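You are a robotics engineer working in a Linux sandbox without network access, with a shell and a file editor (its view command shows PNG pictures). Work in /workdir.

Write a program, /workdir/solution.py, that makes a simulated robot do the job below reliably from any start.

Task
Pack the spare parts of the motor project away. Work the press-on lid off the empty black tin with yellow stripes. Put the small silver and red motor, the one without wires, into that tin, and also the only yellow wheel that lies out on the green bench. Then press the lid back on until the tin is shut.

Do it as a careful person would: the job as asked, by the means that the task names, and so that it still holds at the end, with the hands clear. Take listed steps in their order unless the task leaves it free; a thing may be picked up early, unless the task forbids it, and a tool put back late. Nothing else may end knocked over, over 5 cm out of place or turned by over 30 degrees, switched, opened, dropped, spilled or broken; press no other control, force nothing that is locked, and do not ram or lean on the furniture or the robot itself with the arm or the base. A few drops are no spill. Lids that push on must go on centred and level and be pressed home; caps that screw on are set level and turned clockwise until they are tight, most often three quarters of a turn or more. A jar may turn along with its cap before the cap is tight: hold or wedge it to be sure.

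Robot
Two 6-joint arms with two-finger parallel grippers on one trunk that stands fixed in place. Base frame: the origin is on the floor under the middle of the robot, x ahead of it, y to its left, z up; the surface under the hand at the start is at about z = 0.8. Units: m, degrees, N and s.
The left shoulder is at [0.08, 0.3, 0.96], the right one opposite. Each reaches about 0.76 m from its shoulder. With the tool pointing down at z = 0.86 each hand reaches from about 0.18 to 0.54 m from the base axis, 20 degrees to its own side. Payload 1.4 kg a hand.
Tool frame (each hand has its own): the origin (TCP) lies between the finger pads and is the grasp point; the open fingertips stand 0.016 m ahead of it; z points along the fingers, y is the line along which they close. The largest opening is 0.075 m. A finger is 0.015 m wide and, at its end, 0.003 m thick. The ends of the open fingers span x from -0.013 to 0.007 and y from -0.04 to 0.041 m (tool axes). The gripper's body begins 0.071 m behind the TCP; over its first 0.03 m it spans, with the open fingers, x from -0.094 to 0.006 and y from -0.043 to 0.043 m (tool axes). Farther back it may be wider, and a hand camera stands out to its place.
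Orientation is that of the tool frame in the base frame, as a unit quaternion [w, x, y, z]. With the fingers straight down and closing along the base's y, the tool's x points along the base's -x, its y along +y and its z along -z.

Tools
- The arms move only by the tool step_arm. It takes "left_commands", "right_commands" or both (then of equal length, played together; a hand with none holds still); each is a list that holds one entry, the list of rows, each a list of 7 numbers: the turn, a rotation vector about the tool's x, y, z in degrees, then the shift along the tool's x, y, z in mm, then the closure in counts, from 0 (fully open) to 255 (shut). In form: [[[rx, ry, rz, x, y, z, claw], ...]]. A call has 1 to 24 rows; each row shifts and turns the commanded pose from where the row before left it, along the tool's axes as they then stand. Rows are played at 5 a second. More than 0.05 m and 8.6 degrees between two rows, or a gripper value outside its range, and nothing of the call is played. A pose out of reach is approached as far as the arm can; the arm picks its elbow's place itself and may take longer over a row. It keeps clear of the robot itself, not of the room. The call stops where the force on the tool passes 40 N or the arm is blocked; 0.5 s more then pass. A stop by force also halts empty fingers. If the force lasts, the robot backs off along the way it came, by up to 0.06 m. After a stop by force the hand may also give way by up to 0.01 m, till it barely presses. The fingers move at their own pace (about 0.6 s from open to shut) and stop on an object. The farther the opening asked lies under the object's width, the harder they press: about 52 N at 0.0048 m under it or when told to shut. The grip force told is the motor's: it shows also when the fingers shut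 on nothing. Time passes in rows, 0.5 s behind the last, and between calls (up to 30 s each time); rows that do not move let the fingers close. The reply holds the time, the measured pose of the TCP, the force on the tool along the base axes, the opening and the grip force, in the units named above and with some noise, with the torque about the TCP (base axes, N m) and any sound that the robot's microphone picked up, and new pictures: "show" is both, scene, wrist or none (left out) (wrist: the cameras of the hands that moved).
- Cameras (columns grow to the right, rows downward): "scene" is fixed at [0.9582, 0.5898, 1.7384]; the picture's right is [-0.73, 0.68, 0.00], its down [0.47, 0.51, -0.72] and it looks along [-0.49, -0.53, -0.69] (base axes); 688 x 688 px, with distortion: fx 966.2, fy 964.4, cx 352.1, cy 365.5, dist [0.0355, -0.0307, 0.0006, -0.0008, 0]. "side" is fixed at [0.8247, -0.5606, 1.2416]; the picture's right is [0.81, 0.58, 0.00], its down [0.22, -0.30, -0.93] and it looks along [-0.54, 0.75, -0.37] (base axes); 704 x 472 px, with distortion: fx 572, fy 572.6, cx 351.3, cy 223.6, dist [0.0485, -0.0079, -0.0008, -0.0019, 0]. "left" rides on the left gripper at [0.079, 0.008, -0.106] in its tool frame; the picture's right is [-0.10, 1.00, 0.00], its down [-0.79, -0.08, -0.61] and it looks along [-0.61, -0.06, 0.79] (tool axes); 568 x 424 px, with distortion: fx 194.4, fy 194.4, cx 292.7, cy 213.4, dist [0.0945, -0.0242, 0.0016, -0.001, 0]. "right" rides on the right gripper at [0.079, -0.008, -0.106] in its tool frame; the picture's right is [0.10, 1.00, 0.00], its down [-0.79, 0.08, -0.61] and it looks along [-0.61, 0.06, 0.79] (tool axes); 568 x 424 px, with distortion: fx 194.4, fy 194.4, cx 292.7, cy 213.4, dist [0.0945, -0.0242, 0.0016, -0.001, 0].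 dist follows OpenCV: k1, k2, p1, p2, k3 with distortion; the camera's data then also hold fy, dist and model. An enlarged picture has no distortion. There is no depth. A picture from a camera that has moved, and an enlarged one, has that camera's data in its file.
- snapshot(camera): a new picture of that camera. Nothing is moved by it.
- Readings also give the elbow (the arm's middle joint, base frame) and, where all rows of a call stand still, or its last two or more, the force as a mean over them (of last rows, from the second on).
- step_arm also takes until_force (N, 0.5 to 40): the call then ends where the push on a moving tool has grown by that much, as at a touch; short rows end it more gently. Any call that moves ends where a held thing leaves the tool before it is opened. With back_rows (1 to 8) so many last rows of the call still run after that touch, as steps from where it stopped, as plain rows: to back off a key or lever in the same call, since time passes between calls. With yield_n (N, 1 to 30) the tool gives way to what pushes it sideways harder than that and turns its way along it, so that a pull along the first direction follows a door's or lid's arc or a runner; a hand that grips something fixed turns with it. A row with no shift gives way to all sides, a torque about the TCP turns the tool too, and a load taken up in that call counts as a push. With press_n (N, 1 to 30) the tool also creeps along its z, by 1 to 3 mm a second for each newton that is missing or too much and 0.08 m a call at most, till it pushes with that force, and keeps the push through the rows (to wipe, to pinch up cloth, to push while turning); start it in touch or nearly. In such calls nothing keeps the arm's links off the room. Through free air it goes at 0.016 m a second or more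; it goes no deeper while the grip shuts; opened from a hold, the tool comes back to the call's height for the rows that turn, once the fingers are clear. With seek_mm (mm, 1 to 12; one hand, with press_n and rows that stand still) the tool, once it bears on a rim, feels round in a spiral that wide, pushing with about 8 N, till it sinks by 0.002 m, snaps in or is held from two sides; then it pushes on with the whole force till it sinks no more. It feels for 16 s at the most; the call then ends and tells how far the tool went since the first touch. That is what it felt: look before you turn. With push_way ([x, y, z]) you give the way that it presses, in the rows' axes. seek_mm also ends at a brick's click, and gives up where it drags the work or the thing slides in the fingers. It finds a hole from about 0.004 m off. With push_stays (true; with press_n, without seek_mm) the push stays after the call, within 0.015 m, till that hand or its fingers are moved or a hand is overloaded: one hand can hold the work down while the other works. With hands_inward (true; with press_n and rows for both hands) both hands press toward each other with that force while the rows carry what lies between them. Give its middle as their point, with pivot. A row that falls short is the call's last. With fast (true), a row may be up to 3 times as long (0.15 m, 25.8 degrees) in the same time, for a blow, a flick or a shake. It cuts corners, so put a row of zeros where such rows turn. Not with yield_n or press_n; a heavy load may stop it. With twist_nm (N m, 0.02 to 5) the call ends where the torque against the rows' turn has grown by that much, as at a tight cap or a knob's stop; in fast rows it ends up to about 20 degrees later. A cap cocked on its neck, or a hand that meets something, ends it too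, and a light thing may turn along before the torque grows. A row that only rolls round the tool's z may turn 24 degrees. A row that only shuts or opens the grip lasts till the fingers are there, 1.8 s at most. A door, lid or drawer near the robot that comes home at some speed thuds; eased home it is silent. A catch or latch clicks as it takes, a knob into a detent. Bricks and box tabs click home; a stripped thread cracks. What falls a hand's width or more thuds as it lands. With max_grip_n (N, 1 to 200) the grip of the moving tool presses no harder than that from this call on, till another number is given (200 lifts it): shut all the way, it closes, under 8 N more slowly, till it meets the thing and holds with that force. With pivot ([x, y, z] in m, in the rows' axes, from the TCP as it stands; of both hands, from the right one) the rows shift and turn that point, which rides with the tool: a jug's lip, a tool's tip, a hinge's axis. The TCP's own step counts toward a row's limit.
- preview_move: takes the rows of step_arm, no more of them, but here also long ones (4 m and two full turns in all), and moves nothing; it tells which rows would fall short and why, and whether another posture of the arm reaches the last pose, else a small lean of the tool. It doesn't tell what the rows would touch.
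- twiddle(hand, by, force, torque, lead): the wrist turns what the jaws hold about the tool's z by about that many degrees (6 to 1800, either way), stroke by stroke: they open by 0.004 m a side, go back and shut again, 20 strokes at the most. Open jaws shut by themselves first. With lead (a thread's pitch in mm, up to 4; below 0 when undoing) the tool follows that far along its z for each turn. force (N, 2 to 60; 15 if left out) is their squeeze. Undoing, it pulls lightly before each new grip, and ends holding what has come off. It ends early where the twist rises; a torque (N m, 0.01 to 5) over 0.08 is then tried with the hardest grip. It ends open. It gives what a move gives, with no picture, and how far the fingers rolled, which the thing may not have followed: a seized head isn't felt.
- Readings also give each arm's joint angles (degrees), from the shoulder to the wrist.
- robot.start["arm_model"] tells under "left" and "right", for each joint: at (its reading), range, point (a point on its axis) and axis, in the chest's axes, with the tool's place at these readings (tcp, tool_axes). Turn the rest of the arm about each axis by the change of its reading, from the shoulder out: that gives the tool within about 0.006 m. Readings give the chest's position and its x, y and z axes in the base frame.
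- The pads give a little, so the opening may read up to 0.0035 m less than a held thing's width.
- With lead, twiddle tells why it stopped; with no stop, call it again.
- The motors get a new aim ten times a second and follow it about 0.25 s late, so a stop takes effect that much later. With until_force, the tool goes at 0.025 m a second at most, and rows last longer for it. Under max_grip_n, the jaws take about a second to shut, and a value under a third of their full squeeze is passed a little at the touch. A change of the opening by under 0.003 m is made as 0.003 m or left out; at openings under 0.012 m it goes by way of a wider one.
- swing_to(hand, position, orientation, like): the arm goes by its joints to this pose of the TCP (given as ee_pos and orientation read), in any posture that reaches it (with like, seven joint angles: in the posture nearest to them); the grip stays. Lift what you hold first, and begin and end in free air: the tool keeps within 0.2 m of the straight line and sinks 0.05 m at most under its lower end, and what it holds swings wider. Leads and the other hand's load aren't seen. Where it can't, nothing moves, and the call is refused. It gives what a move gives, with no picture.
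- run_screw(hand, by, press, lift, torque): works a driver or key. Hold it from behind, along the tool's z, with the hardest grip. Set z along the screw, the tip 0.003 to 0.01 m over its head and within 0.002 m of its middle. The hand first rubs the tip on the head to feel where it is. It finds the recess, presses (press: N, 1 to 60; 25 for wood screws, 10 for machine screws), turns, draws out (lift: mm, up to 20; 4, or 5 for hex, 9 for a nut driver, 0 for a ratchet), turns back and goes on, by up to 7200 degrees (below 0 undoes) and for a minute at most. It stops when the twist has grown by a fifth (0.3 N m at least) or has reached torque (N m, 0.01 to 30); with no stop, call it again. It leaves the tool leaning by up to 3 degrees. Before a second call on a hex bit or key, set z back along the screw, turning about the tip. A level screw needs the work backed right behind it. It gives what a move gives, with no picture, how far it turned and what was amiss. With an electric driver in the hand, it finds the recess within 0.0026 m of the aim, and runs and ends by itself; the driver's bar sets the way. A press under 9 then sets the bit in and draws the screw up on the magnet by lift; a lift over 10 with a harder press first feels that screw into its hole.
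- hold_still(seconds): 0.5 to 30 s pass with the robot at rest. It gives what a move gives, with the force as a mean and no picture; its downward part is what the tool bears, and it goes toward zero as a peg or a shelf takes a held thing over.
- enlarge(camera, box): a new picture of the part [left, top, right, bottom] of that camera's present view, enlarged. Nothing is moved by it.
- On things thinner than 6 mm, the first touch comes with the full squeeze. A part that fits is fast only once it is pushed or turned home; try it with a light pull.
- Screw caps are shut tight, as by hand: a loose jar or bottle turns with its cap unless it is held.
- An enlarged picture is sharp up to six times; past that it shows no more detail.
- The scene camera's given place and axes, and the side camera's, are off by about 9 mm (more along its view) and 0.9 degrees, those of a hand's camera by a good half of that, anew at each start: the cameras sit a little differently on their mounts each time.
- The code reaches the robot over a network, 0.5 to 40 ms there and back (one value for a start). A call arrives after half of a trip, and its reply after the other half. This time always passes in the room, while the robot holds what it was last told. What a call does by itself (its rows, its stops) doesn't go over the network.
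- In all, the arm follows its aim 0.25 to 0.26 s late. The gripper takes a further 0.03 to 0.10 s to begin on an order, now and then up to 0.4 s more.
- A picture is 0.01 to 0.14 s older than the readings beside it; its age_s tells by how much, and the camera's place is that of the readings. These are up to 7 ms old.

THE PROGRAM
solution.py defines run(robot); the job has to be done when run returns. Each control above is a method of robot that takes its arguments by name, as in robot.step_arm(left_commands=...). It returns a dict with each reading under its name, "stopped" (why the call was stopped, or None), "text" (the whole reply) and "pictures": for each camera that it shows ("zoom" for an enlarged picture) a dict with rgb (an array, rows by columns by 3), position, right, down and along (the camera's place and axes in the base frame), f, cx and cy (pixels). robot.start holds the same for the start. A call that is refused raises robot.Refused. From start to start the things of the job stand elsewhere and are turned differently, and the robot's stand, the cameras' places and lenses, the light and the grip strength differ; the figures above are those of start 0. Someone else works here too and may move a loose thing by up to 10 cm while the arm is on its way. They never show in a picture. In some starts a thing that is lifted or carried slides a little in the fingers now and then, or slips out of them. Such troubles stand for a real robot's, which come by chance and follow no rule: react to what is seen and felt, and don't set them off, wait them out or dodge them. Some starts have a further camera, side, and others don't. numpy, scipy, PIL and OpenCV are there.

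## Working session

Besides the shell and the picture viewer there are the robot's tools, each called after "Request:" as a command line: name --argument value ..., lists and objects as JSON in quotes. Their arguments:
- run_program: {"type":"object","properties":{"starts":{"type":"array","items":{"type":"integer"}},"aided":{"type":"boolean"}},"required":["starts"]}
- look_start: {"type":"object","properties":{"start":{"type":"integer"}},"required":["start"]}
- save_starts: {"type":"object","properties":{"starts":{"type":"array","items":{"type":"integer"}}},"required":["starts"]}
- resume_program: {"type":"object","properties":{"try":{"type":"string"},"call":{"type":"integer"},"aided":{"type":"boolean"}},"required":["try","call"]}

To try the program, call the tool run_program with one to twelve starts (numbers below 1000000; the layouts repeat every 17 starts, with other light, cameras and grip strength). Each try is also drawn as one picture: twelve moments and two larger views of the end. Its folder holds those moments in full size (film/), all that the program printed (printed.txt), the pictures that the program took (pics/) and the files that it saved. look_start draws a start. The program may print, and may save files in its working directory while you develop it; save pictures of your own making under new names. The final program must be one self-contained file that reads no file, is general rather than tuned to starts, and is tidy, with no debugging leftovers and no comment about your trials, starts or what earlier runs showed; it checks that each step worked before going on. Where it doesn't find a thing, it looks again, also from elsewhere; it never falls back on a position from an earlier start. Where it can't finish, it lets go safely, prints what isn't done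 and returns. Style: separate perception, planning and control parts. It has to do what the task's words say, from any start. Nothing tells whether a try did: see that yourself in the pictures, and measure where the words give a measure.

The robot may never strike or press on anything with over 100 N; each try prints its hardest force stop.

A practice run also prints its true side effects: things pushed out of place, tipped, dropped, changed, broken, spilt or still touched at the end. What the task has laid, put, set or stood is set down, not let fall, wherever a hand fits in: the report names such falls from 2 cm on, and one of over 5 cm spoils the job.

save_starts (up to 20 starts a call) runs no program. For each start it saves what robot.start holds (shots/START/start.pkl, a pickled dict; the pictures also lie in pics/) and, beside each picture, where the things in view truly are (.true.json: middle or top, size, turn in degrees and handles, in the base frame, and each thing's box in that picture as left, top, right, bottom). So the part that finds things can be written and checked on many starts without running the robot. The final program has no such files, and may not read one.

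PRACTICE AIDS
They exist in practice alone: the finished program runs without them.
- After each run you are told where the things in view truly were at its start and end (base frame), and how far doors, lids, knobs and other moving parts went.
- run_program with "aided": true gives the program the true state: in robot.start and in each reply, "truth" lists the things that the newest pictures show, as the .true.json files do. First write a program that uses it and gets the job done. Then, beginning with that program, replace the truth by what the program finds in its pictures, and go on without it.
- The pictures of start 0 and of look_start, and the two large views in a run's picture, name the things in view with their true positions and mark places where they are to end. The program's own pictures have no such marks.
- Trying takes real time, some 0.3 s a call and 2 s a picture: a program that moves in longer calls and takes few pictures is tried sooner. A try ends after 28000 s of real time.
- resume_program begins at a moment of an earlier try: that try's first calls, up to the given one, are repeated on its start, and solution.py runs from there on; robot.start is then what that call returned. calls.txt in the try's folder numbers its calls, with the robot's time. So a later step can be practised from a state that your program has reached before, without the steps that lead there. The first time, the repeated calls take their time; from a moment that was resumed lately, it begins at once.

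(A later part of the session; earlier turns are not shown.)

```bash
cd /workdir && wc -l src/*.py && cat src/e_job.py
```

```text
  111 src/a_head.py
  544 src/b_see.py
  165 src/c_plan.py
  252 src/d_ctl.py
  641 src/e_job.py
 1713 total
# ---------------------------------------------------------------- the job

@dataclass(frozen=True)
class Grip:
    """How a thing is taken off the bench.

    That is the squeeze, the widths that mean it is held, the play (mm) that the fingers have along the grip and
    across it, the tilts to choose from, and the ways to come at it (each an opening with its yaws).
    """
    force: float
    widths: tuple
    play: tuple
    tilts: tuple
    ways: tuple


GRIPS = {
    LID: Grip(25, (0.064, 0.074), (2.5, 1.8), (20, 14, 26, 32), ((0.075, ANY_YAW),)),
    WHEEL: Grip(25, (0.022, 0.033), (2.5, 3.5), (20, 10, 0, 30, -10, 38, -20, 45),
                ((0.050, ANY_YAW), (0.042, ANY_YAW))),
    MOTOR: Grip(30, (0.013, 0.040), (4.5, 4.5), (10, 20, 0, 30, -10, 38, -20, -30, 45),
                ((0.046, lengthwise(0, 10, 20, 30, 40)), (0.038, lengthwise(0, 10, 20, 30)),
                 (0.054, lengthwise(80, 90)))),
}
LID_WIDTHS = (0.066, 0.0698)
ENTRY_TILTS = (23, 28, 33, 38)
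MOST_TIN_SHIFT = 0.038
WORK_AREA = bench_grid((0.20, 0.70), (-0.48, 0.48), 0.003)
LOOKOUTS = ((0.42, 0.10), (0.42, 0.34), (0.32, 0.12), (0.48, 0.22))


def around(point, radius):
    return WORK_AREA[apart(WORK_AREA, point) < radius]


class Job:
    def __init__(self, robot):
        self.robot = robot
        self.arms = [Arm(robot, side, self.hear) for side in ("left", "right")]
        self.fixed_cameras = [name for name in ("scene", "side") if name in robot.start["pictures"]]
        self.known = {}
        self.trail = {kind: [] for kind in (TIN, *GRIPS)}
        self.misses = dict.fromkeys(GRIPS, 0)
        self.left_hand_at = {}
        self.tin_fit, self.tin_shift = None, np.zeros(3)
        self.latched, self.pressed = True, False
        self.parked = set()

    # -- finding things

    def hear(self, sound):
        """The lid pops as it comes loose and snaps as it goes home."""
        if "pop" in sound or "snap" in sound:
            self.latched = sound.rfind("snap") > sound.rfind("pop")
            dbg("    heard", sound)  #D

    def spot(self, kind, wide, enlarge, places):
        """The thing's fit among the likeliest places of a wide view, or None."""
        def examine(guess):
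            close = enlarge(guess.p + kind.middle, kind.bound + 0.015)
            fit = close and recognise(close, kind, guess)
            log_fit(kind, close, guess, fit)  #D
            if not fit or abs(fit.pose.p[2] - BENCH) > 0.04:
                return None
            expected = any(apart(fit.pose.p, place) < 0.12 for place in self.trail[kind])
            return fit if kind is not MOTOR or is_the_motor(wide, fit, expected) else None

        return best_of(map(examine, candidates(wide, kind, places, 3)))

    def fixed_view(self, camera):
        return View(self.robot.snapshot(camera=camera)["pictures"][camera])

    def spot_from_afar(self, kind, camera, places):
        wide = self.fixed_view(camera)

        def enlarge(point, half):
            picture = close_up(self.robot, camera, wide, point, half)
            return picture and View(picture)

        return self.spot(kind, wide, enlarge, places)

    def spot_by_hand(self, kind, arm, places):
        return self.spot(kind, arm.wide_view(), arm.close_view, places)

    def glance(self, kind, arms, places=WORK_AREA):
        """Look for a thing with the fixed cameras and those of these arms, as they stand."""
        fit = best_of(itertools.chain((self.spot_from_afar(kind, name, places) for name in self.fixed_cameras),
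                                      (self.spot_by_hand(kind, arm, places) for arm in arms)))
        return fit and self.note(kind, fit)

    def search(self, kind):
        """Look for a thing from here and then from other places; gives its pose, or None."""
        found = self.glance(kind, self.arms)
        for (x, y), arm in itertools.product(LOOKOUTS, self.arms):
            if not found:
                place = standing([x, y * arm.outward, BENCH])
                self.hover(arm, Stance(bearing(place.p - arm.links.base), 10).over(place, HOVER + 0.02))
                found = self.glance(kind, [arm])
        return found

    def find(self, kind):
        """Where a thing was last seen; it is searched for if that is not known."""
        if kind not in self.known and not self.search(kind):
            raise Setback(f"the {kind.name} is nowhere to be seen")
        return self.known[kind]

    def note(self, kind, fit):
        if kind is TIN:
            self.tin_fit = fit
        self.left_hand_at.pop(kind, None)
        self.trail[kind].append(fit.pose.p)
        self.known[kind] = Pose(fit.pose.p, fit.pose.R if kind is MOTOR else np.eye(3))
        return self.known[kind]

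    @property
    def tin_is_open(self):
        return self.tin_fit.offset is None

    def look(self, arm, kind, floor=None):
        """Measure a thing with a hand's camera; a motor that shows too little from low down keeps its last measure.

        `floor` is the bench's height, if the hand has felt it; the steeper the view, the more that tells.
        """
        guess = self.known.pop(kind)
        view = arm.close_view(guess.p + kind.middle, kind.bound + 0.012)
        if view:
            arm.hide_load(view)
        fit = view and recognise(view, kind, guess)
        log_fit(kind, view, guess, fit, arm)  #D
        fit = fit or self.spot_by_hand(kind, arm, around(guess.p, 0.16))
        if not fit and kind is MOTOR and arm.tip[2] - guess.p[2] < 0.07:
            fit = view and not looks_bare(view, (guess.p + UP * kind.height)[None], 0.012)[0] and Fit(guess, {})
            dbg("    kept", bool(fit))  #D
        if not fit:
            raise Setback(f"the {kind.name} is not where it was")
        if floor is not None:
            x, y, z = unit(fit.pose.p + UP * kind.height - arm.camera)
            run = max(1 / z, 2 * z)
            fit.pose.p = fit.pose.p + (floor - fit.pose.p[2]) * np.array([x * run, y * run, 1])
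        elif kind is not MOTOR:
            fit.pose = arm.level_by(fit.pose)
        return self.note(kind, fit)

    def seen_bare(self, arm, places, radius):
        views = [arm.wide_view(), *map(self.fixed_view, self.fixed_cameras)]
        return np.any([looks_bare(view, places, radius) for view in views], 0)

    def obstacles(self, but=None):
        return [(kind, pose) for kind, pose in self.known.items() if kind is not but]

    # -- bringing a hand to a thing

    def park(self, arm):
        if arm not in self.parked:
            arm.rise()
            arm.travel(Stance(-25 * arm.outward, 0).over(standing([0.33, 0.37 * arm.outward, BENCH]), HOVER + 0.03))
            self.parked.add(arm)

    def hover(self, arm, pose):
        for other in self.arms:
            if other is not arm:
                self.park(other)
        self.parked.discard(arm)
        arm.rise()
        arm.travel(pose)

    def engage(self, kind, arms, plan):
        """Bring the best placed hand over a thing, following it if it is moved; plan(arm, thing) gives a stance."""
        for _ in range(4):
            thing = on_bench(self.find(kind))
            options = [(arm, stance) for arm in arms for stance in [plan(arm, thing)] if stance]
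            if not options:
                del self.known[kind]
                raise Setback(f"the {kind.name} is out of reach")
            arm, stance = max(options, key=lambda option: option[1].merit)
            dbg("engage", kind.name, arm.side, stance.yaw, stance.tilt, stance.opening, round(stance.merit), thing.p * 1000)  #D
            self.hover(arm, stance.over(thing, HOVER))
            seen = self.look(arm, kind)
            as_planned = apart(seen.p, thing.p) < 0.03 and seen.angle_to(thing) < 20
            if as_planned and (kind is TIN or self.has_room(arm, stance, kind)):
                return arm, stance
        raise Setback(f"the {kind.name} cannot be got at")

    def has_room(self, arm, stance, kind):
        """Whether the hand can go down to a thing; a tin close to that is measured with the same camera first."""
        tin = self.find(TIN)
        if apart(tin.p, self.known[kind].p) < 0.16:
            fit = self.spot_by_hand(TIN, arm, around(tin.p, 0.06))
            if fit:
                self.note(TIN, fit)
        dbg("  room", stance.room(self.known[kind], 0.002, self.obstacles(kind)))  #D
        return stance.room(self.known[kind], 0.002, self.obstacles(kind)) > 0.002

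    def line_up(self, arm, kind, aim, tolerance):
        """Go to aim(thing), and look and correct until the hand is seen to be there."""
        skew, trim = arm.skew, arm.trim
        for _ in range(4):
            arm.place(aim(self.known[kind]), tolerance)
            error, _ = arm.miss(aim(self.look(arm, kind)))
            if arm.skew.angle_to(skew) > 2.5:
                arm.skew, arm.trim = skew, trim
                raise Setback(f"the hand is tipping the {kind.name}")
            dbg("  line_up", kind.name, "h %.1f" % ((arm.tip[2] - self.known[kind].p[2]) / MM), "err", (error[:3] / MM).round(1), np.degrees(error[3:]).round(1))  #D
            if apart(error, 0) > 0.02:
                raise Setback(f"the {kind.name} has moved")
            if np.all(np.abs(error) < 2 * tolerance) or kind is MOTOR and abs(error[1]) < 0.004:
                return

    def stance_at_tin(self, arm, kind, tin):
        """How this arm would bring a thing to the tin, or None if it cannot."""
        if kind is not LID:
            return arm.stance(tin, 0.035, ENTRY_TILTS)
        return arm.stance(tin, TIN_TOP, (arm.load_tilt,) if arm.load is LID else GRIPS[LID].tilts)

    def carry_to_tin(self, arm):
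        kind = arm.load
        _, stance = self.engage(TIN, [arm], lambda arm, tin: self.stance_at_tin(arm, kind, tin))
        self.check_held(kind)
        if not self.tin_is_open:
            raise Setback("the tin is not open")
        return stance

    # -- taking and laying down

    def holder(self, kind):
        """The arm that holds this thing, if one still does."""
        for arm in self.arms:
            if arm.load is kind:
                low, high = GRIPS[kind].widths
                if low < arm.width < high:
                    return arm
                self.let_go_of_load(arm)
        return None

    def let_go_of_load(self, arm):
        self.left_hand_at[arm.load] = arm.tip
        self.trail[arm.load].append(arm.tip)
        arm.load = None

    def check_held(self, kind):
        if not self.holder(kind):
            raise Setback(f"the {kind.name} is not in the hand")

    def stance_to_fetch(self, arm, kind, thing):
        """How this arm would take a thing off the bench; it counts for much that it also reaches the tin."""
        grip, onward = GRIPS[kind], self.stance_at_tin(arm, kind, self.find(TIN))
        tilts = (onward.tilt, *grip.tilts) if onward and kind is LID else grip.tilts
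        stances = []
        for rank, (opening, yaws) in enumerate(grip.ways):
            stance = arm.stance(thing, 0.002, tilts, yaws=yaws, opening=opening, obstacles=self.obstacles(kind))
            if stance:
                stance.merit += (100 + onward.merit if onward else 0) - 10 * rank
                stances.append(stance)
        return max(stances, key=lambda stance: stance.merit, default=None)

    def straddle(self, arm, kind, stance):
        """Set the open fingertips on the bench, one on each side of a thing."""
        play = np.array(GRIPS[kind].play)
        close, start = within(*play * 0.4, 2, 0.4), 0.006 if kind is MOTOR else 0.003
        self.line_up(arm, kind, lambda thing: stance.over(thing, 0.050), within(3, 3, 4))
        self.line_up(arm, kind, lambda thing: stance.over(thing, kind.height + 0.008), close)
        for leeway in (1, 1, 1.3, 1.6):
            floor = arm.touch_down(stance.over(self.known[kind], stance.heel + start), start + 0.018) - stance.heel
            dbg("  floor", "%.1f" % ((floor - self.known[kind].p[2]) / MM))  #D
            if floor - self.known[kind].p[2] > 0.009:
                raise Setback(f"the hand did not get down to the {kind.name}")
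            error, _ = arm.miss(stance.over(self.look(arm, kind, floor), 0))
            dbg("  at bench", kind.name, (error[:2] / MM).round(1))  #D
            if apart(error, 0) > 0.025:
                raise Setback(f"the {kind.name} has moved")
            if np.all(np.abs(error[:2]) < leeway * play * MM):
                return
            arm.slide(arm.pose.moved(UP * 0.008))
            arm.place(stance.over(self.known[kind], stance.heel + 0.007), close)
            start = 0.002
        raise Setback(f"the fingers do not get round the {kind.name}")

    def fetch(self, kind):
        """Take a thing off the bench; gives the arm that holds it. The more often that fails, the more room it gets."""
        if apart(self.find(kind).p, self.find(TIN).p) - kind.radius < min(0.04 + 0.025 * self.misses[kind], 0.09):
            self.shift_tin()
        self.misses[kind] += 1
        arm, stance = self.engage(kind, self.arms, lambda arm, thing: self.stance_to_fetch(arm, kind, thing))
        stance.ahead = 0.003 * np.sign(stance.tilt)
        arm.grip(stance.opening)
        self.straddle(arm, kind, stance)
        arm.grip(0, GRIPS[kind].force)
        arm.load, arm.load_pose = kind, arm.pose.inverse() @ self.known.pop(kind)
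        dbg("  gripped", kind.name, arm.width)  #D
        self.check_held(kind)
        self.misses[kind] = 0
        arm.rise()
        self.check_held(kind)
        return arm

    def lay_down(self, arm, shared=False):
        """Set what the hand holds down on bare bench; `shared` means that both hands should reach it there."""
        kind, opening = arm.load, min(round(arm.width + 0.025, 3), arm.FULL_WIDTH)
        bases = [a.links.base for a in (self.arms if shared else [arm])]
        spots = rank_spots(arm.tip, self.obstacles(), bases, kind.radius + 0.06)
        tilts, yaws = arm.load_tilt + np.array([0, -8, 8, -16, 16]), lengthwise(0, 10, 20) if shared else ANY_YAW
        for _ in range(6):
            bare = self.seen_bare(arm, spots, kind.radius + 0.03)
            dbg("  spots", len(spots), bare.sum(), "tilt", tilts[0])  #D
            options = ((spot, arm.stance(spot, 0.002, tilts, yaws=yaws, opening=opening, obstacles=self.obstacles()))
                       for spot in map(standing, spots[np.argsort(~bare, kind="stable")][:12]))
            spot, stance = next(((spot, stance) for spot, stance in options
                                 if stance and stance.room(spot, 0.002, self.obstacles()) > 0.003), (None, None))
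            if not stance:
                break
            self.hover(arm, stance.over(spot, HOVER))
            if looks_bare(arm.wide_view(), spot.p[None], kind.radius + 0.012)[0]:
                arm.place(stance.over(spot, 0.022), within(3, 3, 3))
                floor = arm.touch_down(stance.over(spot, 0.020), 0.045) - stance.heel
                self.check_held(kind)
                laid = arm.pose @ arm.load_pose
                self.let_go_of_load(arm)
                arm.grip(opening)
                self.known[kind] = Pose(np.array([*laid.p[:2], floor]), yawed(bearing(laid.R[:, 0]) * (kind is MOTOR)))
                arm.rise(0.05, 0.006)
                self.look(arm, kind)
                return
            spots = spots[apart(spots, spot.p) > 0.05]
        raise Setback(f"no bare place was found for the {kind.name}")

    def shift_tin(self):
        """Make room for the fingers: pinch the open tin's wall and move it a little away from what lies beside it."""
        arm, stance = self.engage_tin()
        tin, ways = on_bench(self.known[TIN]), heading(np.arange(0, 360, 15))
        spots = tin.p - self.tin_shift + ways * MOST_TIN_SHIFT
        spots = spots[self.seen_bare(arm, spots + ways * 0.026, 0.012)]
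        gains = clearance(spots, self.obstacles(TIN)) - clearance(tin.p, self.obstacles(TIN))
        dbg("  shift options", len(spots), gains.max(initial=0))  #D
        if not self.tin_is_open or gains.max(initial=0) < 0.01:
            return
        shift = spots[gains.argmax()] - tin.p
        wall = min(heading(stance.yaw + np.array([-90, 90])) * 0.0325, key=lambda side: side @ (tin.p - arm.links.base))
        arm.grip(0.026)
        self.line_up(arm, TIN, lambda tin: stance.over(tin.moved(wall), TIN_TOP + 0.010), within(2, 2, 2))
        grasp = stance.over(self.known[TIN].moved(wall), TIN_TOP - 0.009)
        arm.place(grasp, within(2, 2, 1.5))
        try:
            arm.grip(0, 25)
            dbg("  pinched", arm.width, "shift", shift / MM, arm.miss(grasp)[0][:3] / MM)  #D
            for move in (UP * 0.005, UP * 0.005 + shift, shift):
                arm.slide(grasp.moved(move), 0.005)
        finally:
            arm.grip(0.026)
        self.tin_shift += shift
        self.known[TIN] = self.known[TIN].moved(shift)
        arm.rise(step=0.006)
        self.look(arm, TIN)

    def in_hand(self, kind):
        """An arm that holds the thing and reaches the tin; if need be, the thing changes hands by way of the bench."""
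        arm = self.holder(kind) or self.fetch(kind)
        if not self.stance_at_tin(arm, kind, self.find(TIN)):
            self.lay_down(arm, shared=True)
            arm = self.fetch(kind)
        return arm

    # -- opening the tin

    def engage_tin(self):
        """Bring a hand over the tin; if its lid lies askew, so that the fingers close across the way that has slid."""
        def plan(arm, tin):
            offset, yaws = np.zeros(3) if self.tin_is_open else self.tin_fit.offset, ANY_YAW
            if apart(offset, 0) > 0.004:
                yaws = [(yaw, 40 * abs(np.cross(heading(yaw), unit(offset * [1, 1, 0]))[2])) for yaw, _ in ANY_YAW]
            return arm.stance(tin, TIN_TOP, GRIPS[LID].tilts, yaws=yaws)

        return self.engage(TIN, self.arms, plan)

    def lever_lid(self, arm):
        """Pinch the lid's edge lightly, slide the fingertips down on to the tin's rim, then squeeze and rock."""
        arm.grip(0.063, 8)
        s = "w %.1f" % (arm.width / MM)  #D
        if self.latched and arm.width > LID_WIDTHS[0]:
            arm.push_down(10)
            s += " push %.1f" % (arm.width / MM)  #D
        arm.grip(0.063, 200 if self.latched else GRIPS[LID].force)
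        s += " full %.1f" % (arm.width / MM)  #D
        for angle in (5, 5, -8, -8):
            if self.latched and LID_WIDTHS[0] < arm.width < LID_WIDTHS[1]:
                arm.tip_back(angle, 10)
                s += " tip %.1f" % (arm.width / MM)  #D
        dbg("  pry", s, self.latched)  #D

    def lift_lid(self, arm, tin, lid):
        """Lift the gripped lid and tell whether it is off; if it snaps back or the tin comes along, lower it again."""
        grasp, self.latched = arm.pose, False
        for lift in (0.008, 0.016, 0.028):
            if not self.latched:
                arm.slide(grasp.moved(UP * lift), 0.004)
        if arm.width < LID_WIDTHS[0]:
            raise Setback("the lid is not in the hand")
        if not self.latched:
            carried = arm.pose @ grasp.inverse() @ tin
            view = arm.close_view(carried.p + TIN.middle, TIN.bound + 0.012)
            log_fit(TIN, view, carried, lid_on_tin(view, [carried]), arm)  #D
            self.latched = lid_on_tin(view, [carried]) is not None
        if not self.latched:
            arm.load, arm.load_pose = LID, grasp.inverse() @ lid
            arm.rise()
            self.measure_held_lid(arm)
            self.latched = self.look(arm, TIN).p[2] > tin.p[2] + 0.012
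        if self.latched:
            arm.load, self.known[TIN] = None, tin
            arm.place(grasp.moved(UP * 0.003), within(2, 2, 2))
        return not self.latched

    def take_lid(self, arm, stance, pry):
        """Take the lid off the tin; one that is latched only with `pry`.

        The grip's width tells whether the fingertips are over the lid's edge, on it, or under it on the tin.
        """
        def lid(tin):
            return tin.moved(UP * TIN_TOP + (0 if self.tin_is_open else self.tin_fit.offset * [1, 1, 0]))

        def aim(height):
            lift = height - TIN_TOP + stance.ahead * np.tan(np.radians(stance.tilt))
            return lambda tin: stance.over(lid(tin), lift)

        stance.ahead, yaw, height = 0.0035, stance.yaw, 0.0704
        arm.grip(0.075)
        self.line_up(arm, TIN, aim(0.094), within(2, 2, 3))
        for attempt in range(1, 13):
            self.line_up(arm, TIN, aim(0.081), within(1, 0.7, 1.5, 0.5))
            if self.tin_is_open or self.latched and not pry:
                return
            self.line_up(arm, TIN, aim(height), within(0.8, 0.8, 0.4, 0.3))
            tin, before = self.known[TIN], arm.pose
            dbg("  pry h %.1f latched %s offset" % (height / MM, self.latched), self.tin_fit.offset is not None and self.tin_fit.offset / MM)  #D
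            with contextlib.suppress(Setback):
                if self.latched:
                    self.lever_lid(arm)
                else:
                    arm.grip(0, GRIPS[LID].force)
            width = arm.width
            unheard = attempt % 4 == 0 and width < LID_WIDTHS[1]
            if width > LID_WIDTHS[0] and (unheard or not self.latched) and self.lift_lid(arm, tin, lid(tin)):
                return
            arm.grip(0.075)
            arm.slide(before.moved(UP * 0.011))
            height += -0.001 if width < LID_WIDTHS[0] else 0.0006 if width > LID_WIDTHS[1] else -0.0001
            stance.yaw = yaw + (0, 8, -8)[attempt % 3]
        raise Setback("the lid does not come off")

    def measure_held_lid(self, arm):
        self.check_held(LID)
        guess = arm.pose @ arm.load_pose
        view = arm.close_view(guess.p, 0.045)
        fit = inspect_lid(view, [guess])
        log_fit(LID, view, guess, fit, arm)  #D
        if fit:
            arm.load_pose = arm.pose.inverse() @ fit.pose
        dbg("  lid in hand", fit and arm.load_pose.p / MM, fit and round(fit.pose.lean, 1), round(arm.load_tilt))  #D

    def open_tin(self):
        if not self.holder(LID):
            arm, stance = self.engage_tin()
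            if not self.tin_is_open:
                self.take_lid(arm, stance, pry=True)
        if self.holder(LID):
            self.lay_down(self.holder(LID))

    # -- filling the tin

    def put_in_tin(self, arm, kind):
        """Reach as deep into the tin as the fingers fit, and open them there."""
        stance = self.carry_to_tin(arm)
        opening = arm.width + 0.005
        depth, stance.ahead = deepest_entry(stance.tilt, opening)
        self.line_up(arm, TIN, lambda tin: stance.over(tin, TIN_TOP + 0.014), within(1.5, 1.5, 3))
        above = arm.pose
        for share in (0.4, 1.0):
            arm.place(stance.over(self.known[TIN], TIN_TOP - share * depth), within(1.5, 1.5, 2))
        dbg("  in tin", stance.tilt, "%.0f" % (depth / MM), arm.miss(stance.over(self.known[TIN], TIN_TOP - depth))[0][:3] / MM, arm.width)  #D
        self.check_held(kind)
        self.let_go_of_load(arm)
        self.trail[kind].clear()
        arm.grip(opening)
        arm.grip(opening - 0.004)
        dbg("  released", arm.width, arm.reply[arm.side + "_finger_force"])  #D
        arm.slide(above, 0.006)
        arm.rise()
        arm.grip(0.075)

    def stow(self, kind):
        """What lies in the tin cannot be seen: a thing is in it if it left the hand there and is not on the bench."""
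        tin = self.find(TIN)
        if not self.holder(kind) and kind in self.left_hand_at and apart(self.left_hand_at[kind], tin.p) < 0.06:
            if not self.search(kind):
                print(f"The {kind.name} left the hand at the tin and is not on the bench; it is taken to be inside.")
                return
        arm = self.in_hand(kind)
        self.put_in_tin(arm, kind)
        if self.glance(kind, [arm], around(self.known[TIN].p, 0.12)):
            raise Setback(f"the {kind.name} lies beside the tin")

    # -- shutting the tin

    def seat_lid(self, arm):
        """Lay the held lid on the tin, centred and level; gives the stance that the hand had."""
        def aim(gap):
            def pose(tin):
                lid = stance.over(tin, TIN_TOP) @ arm.load_pose
                return Pose(tin.p + UP * (TIN_TOP + gap), upright(lid.axis).T @ lid.R) @ arm.load_pose.inverse()
            return pose

        self.measure_held_lid(arm)
        stance = self.carry_to_tin(arm)
        self.measure_held_lid(arm)
        self.line_up(arm, TIN, aim(0.030), within(1.5, 1.5, 3))
        self.line_up(arm, TIN, aim(0.012), within(0.6, 0.6, 1.5, 0.5))
        self.measure_held_lid(arm)
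        tin = self.known[TIN]
        target = aim(0.005)(tin)
        for _ in range(4):
            arm.place(target, within(0.4, 0.4, 0.8, 0.5))
            view = arm.close_view(tin.p + TIN.middle, TIN.bound + 0.012)
            fit = lid_on_tin(view, [tin])
            log_fit(TIN, view, tin, fit, arm)  #D
            dbg("  seat offset", fit and fit.offset / MM)  #D
            if not fit or apart(fit.offset, 0) < 0.0008 and fit.offset[2] < 0.0045:
                break
            target = target.moved(arm.tip - target.apply(TIP) + UP * 0.003 - fit.offset)
        self.check_held(LID)
        self.let_go_of_load(arm)
        arm.grip(0.075)
        arm.rise(TIN_TOP + 0.025, 0.005)
        self.look(arm, TIN)
        return stance

    def press_lid(self, arm, stance):
        """Press the lid's middle with the shut fingertips, ever harder, until it snaps home."""
        stance.ahead = 0.004
        arm.grip(0, 30)
        for height in (0.014, 0.0075):
            arm.place(stance.over(self.known[TIN], TIN_TOP + height), within(1, 1, 1))
        with contextlib.suppress(Setback):
            for force in (5, 12, 18, 24, 30, 34, 38):
                if not self.latched:
                    arm.push_down(force)
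                    dbg("  press", force, (arm.tip - self.known[TIN].p) / MM)  #D
            arm.push_down(0)
        self.pressed = True
        arm.rise(TIN_TOP + 0.03)
        arm.grip(0.075)
        self.look(arm, TIN)

    def lid_is_within(self, shift, lift):
        """Whether the lid was last seen this close to its home."""
        dbg("  lid offset", self.tin_fit.offset is not None and self.tin_fit.offset / MM)  #D
        return not self.tin_is_open and apart(self.tin_fit.offset, 0) < shift and self.tin_fit.offset[2] < lift

    def shut_tin(self):
        """A lid that lies askew, or that would not go home under a press, is taken up and laid on anew."""
        self.find(TIN)
        if not self.holder(LID) and not self.tin_is_open:
            arm, stance = self.engage_tin()
            self.line_up(arm, TIN, lambda tin: stance.over(tin, TIN_TOP + 0.025), within(2, 2, 3))
            if not self.latched and (self.pressed or not self.lid_is_within(0.002, 0.005)):
                self.take_lid(arm, stance, pry=False)
        if self.holder(LID) or self.tin_is_open:
            self.latched = self.pressed = False
            arm = self.in_hand(LID)
            stance = self.seat_lid(arm)
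        if not self.latched:
            if not self.lid_is_within(0.002, 0.005):
                raise Setback("the lid does not lie centred")
            self.press_lid(arm, stance)
        if not (self.latched and self.lid_is_within(0.003, 0.003)):
            self.latched = False
            raise Setback("the lid has not snapped home")

    # -- the course of the job

    def prepare(self):
        for arm in self.arms:
            for _ in range(4):
                if not arm.calibrated and not arm.calibrate():
                    arm.travel(arm.pose.moved([0.02, 0, 0.02]))
        for arm in self.arms:
            self.park(arm)
        for arm in self.arms:
            if not arm.calibrated and not arm.calibrate():
                raise Setback(f"the {arm.side} camera does not see its fingertips")
        for kind in (TIN, MOTOR, WHEEL):
            self.glance(kind, self.arms)

    def recover(self):
        """Get the hands free and up, keeping hold of what they carry; they are to come from another side next time."""
        for kind in GRIPS:
            self.holder(kind)
        self.known.pop(TIN, None)
        for arm in self.arms:
            arm.shunned.append(arm.pose)
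            if arm.load is None and arm.width > 0.06:
                arm.grip(0.075)
            arm.rise()
            if arm.load is None:
                arm.grip(0.075)

    def persist(self, step, tries=10):
        for _ in range(tries):
            try:
                step()
                return True
            except (Setback, self.robot.Refused) as setback:
                print(f"Setback: {setback}")
                with contextlib.suppress(Setback, self.robot.Refused):
                    self.recover()
        return False

    def clear_hands(self):
        for arm in self.arms:
            if arm.load and self.holder(arm.load):
                self.lay_down(arm)
            self.park(arm)

    def do(self):
        steps = [("getting ready", self.prepare),
                 ("taking the lid off", self.open_tin),
                 ("putting the motor in", lambda: self.stow(MOTOR)),
                 ("putting the wheel in", lambda: self.stow(WHEEL)),
                 ("pressing the lid on", self.shut_tin)]
        while steps and self.persist(steps[0][1]):
            dbg("DONE", steps[0][0])  #D
            steps.pop(0)
        self.persist(self.clear_hands)
        if steps:
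            print("Not done: " + ", ".join(name for name, _ in steps))
        else:
            print("The parts are packed and the tin is shut.")


def run(robot):
    robot = Spy(robot)  #D
    Job(robot).do()
    finish()  #D
```

```bash
cd /workdir && cat dev/beside.py && cat dev/build.py && cp -r src /tmp/src_v7 && python3 dev/build.py dev/beside.py && python3 -c "import ast;ast.parse(open('solution.py').read())"
```

```text
_carry = Job.carry_to_tin
_laid = set()
def carry_laying(self, arm):
    """Test: lay the part right beside the tin, on a random side that this hand can manage by letting it fall 3 cm."""
    kind = arm.load
    if kind not in _laid and kind is not LID:
        _laid.add(kind)
        rng = np.random.default_rng(int(abs(self.known[TIN].p[0]) * 1e6) + len(_laid))
        stance = _carry(self, arm)
        tin = self.known[TIN]
        way = heading(rng.choice([0, 25, -25, 50, -50, 180]))
        goal = stance.over(tin.moved(way * rng.choice([0.052, 0.056, 0.06])), 0.082)
        arm.place(goal, within(2, 2, 2))
        arm.grip(arm.width + 0.008); arm.grip(0, 25)
        dbg("TEST DROP", kind.name, way, arm.width)
        self.robot.snapshot(camera=arm.side)
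        raise Setback("test drop")
    return _carry(self, arm)
Job.carry_to_tin = carry_laying
import glob,sys,re
parts=[open(f).read() for f in sorted(glob.glob('/workdir/src/[a-e]_*.py'))]
src=''.join(parts)
if 'final' in sys.argv:
    src=''.join(l for l in src.splitlines(True) if not l.rstrip().endswith('#D'))
else:
    src+='\n\n'+open('/workdir/dev/debug.py').read()
    for a in sys.argv[1:]: src+='\n'+open(a).read()
open('/workdir/solution.py','w').write(src); compile(src,'s','exec'); print(len(src.splitlines()),'lines')
1763 lines
```

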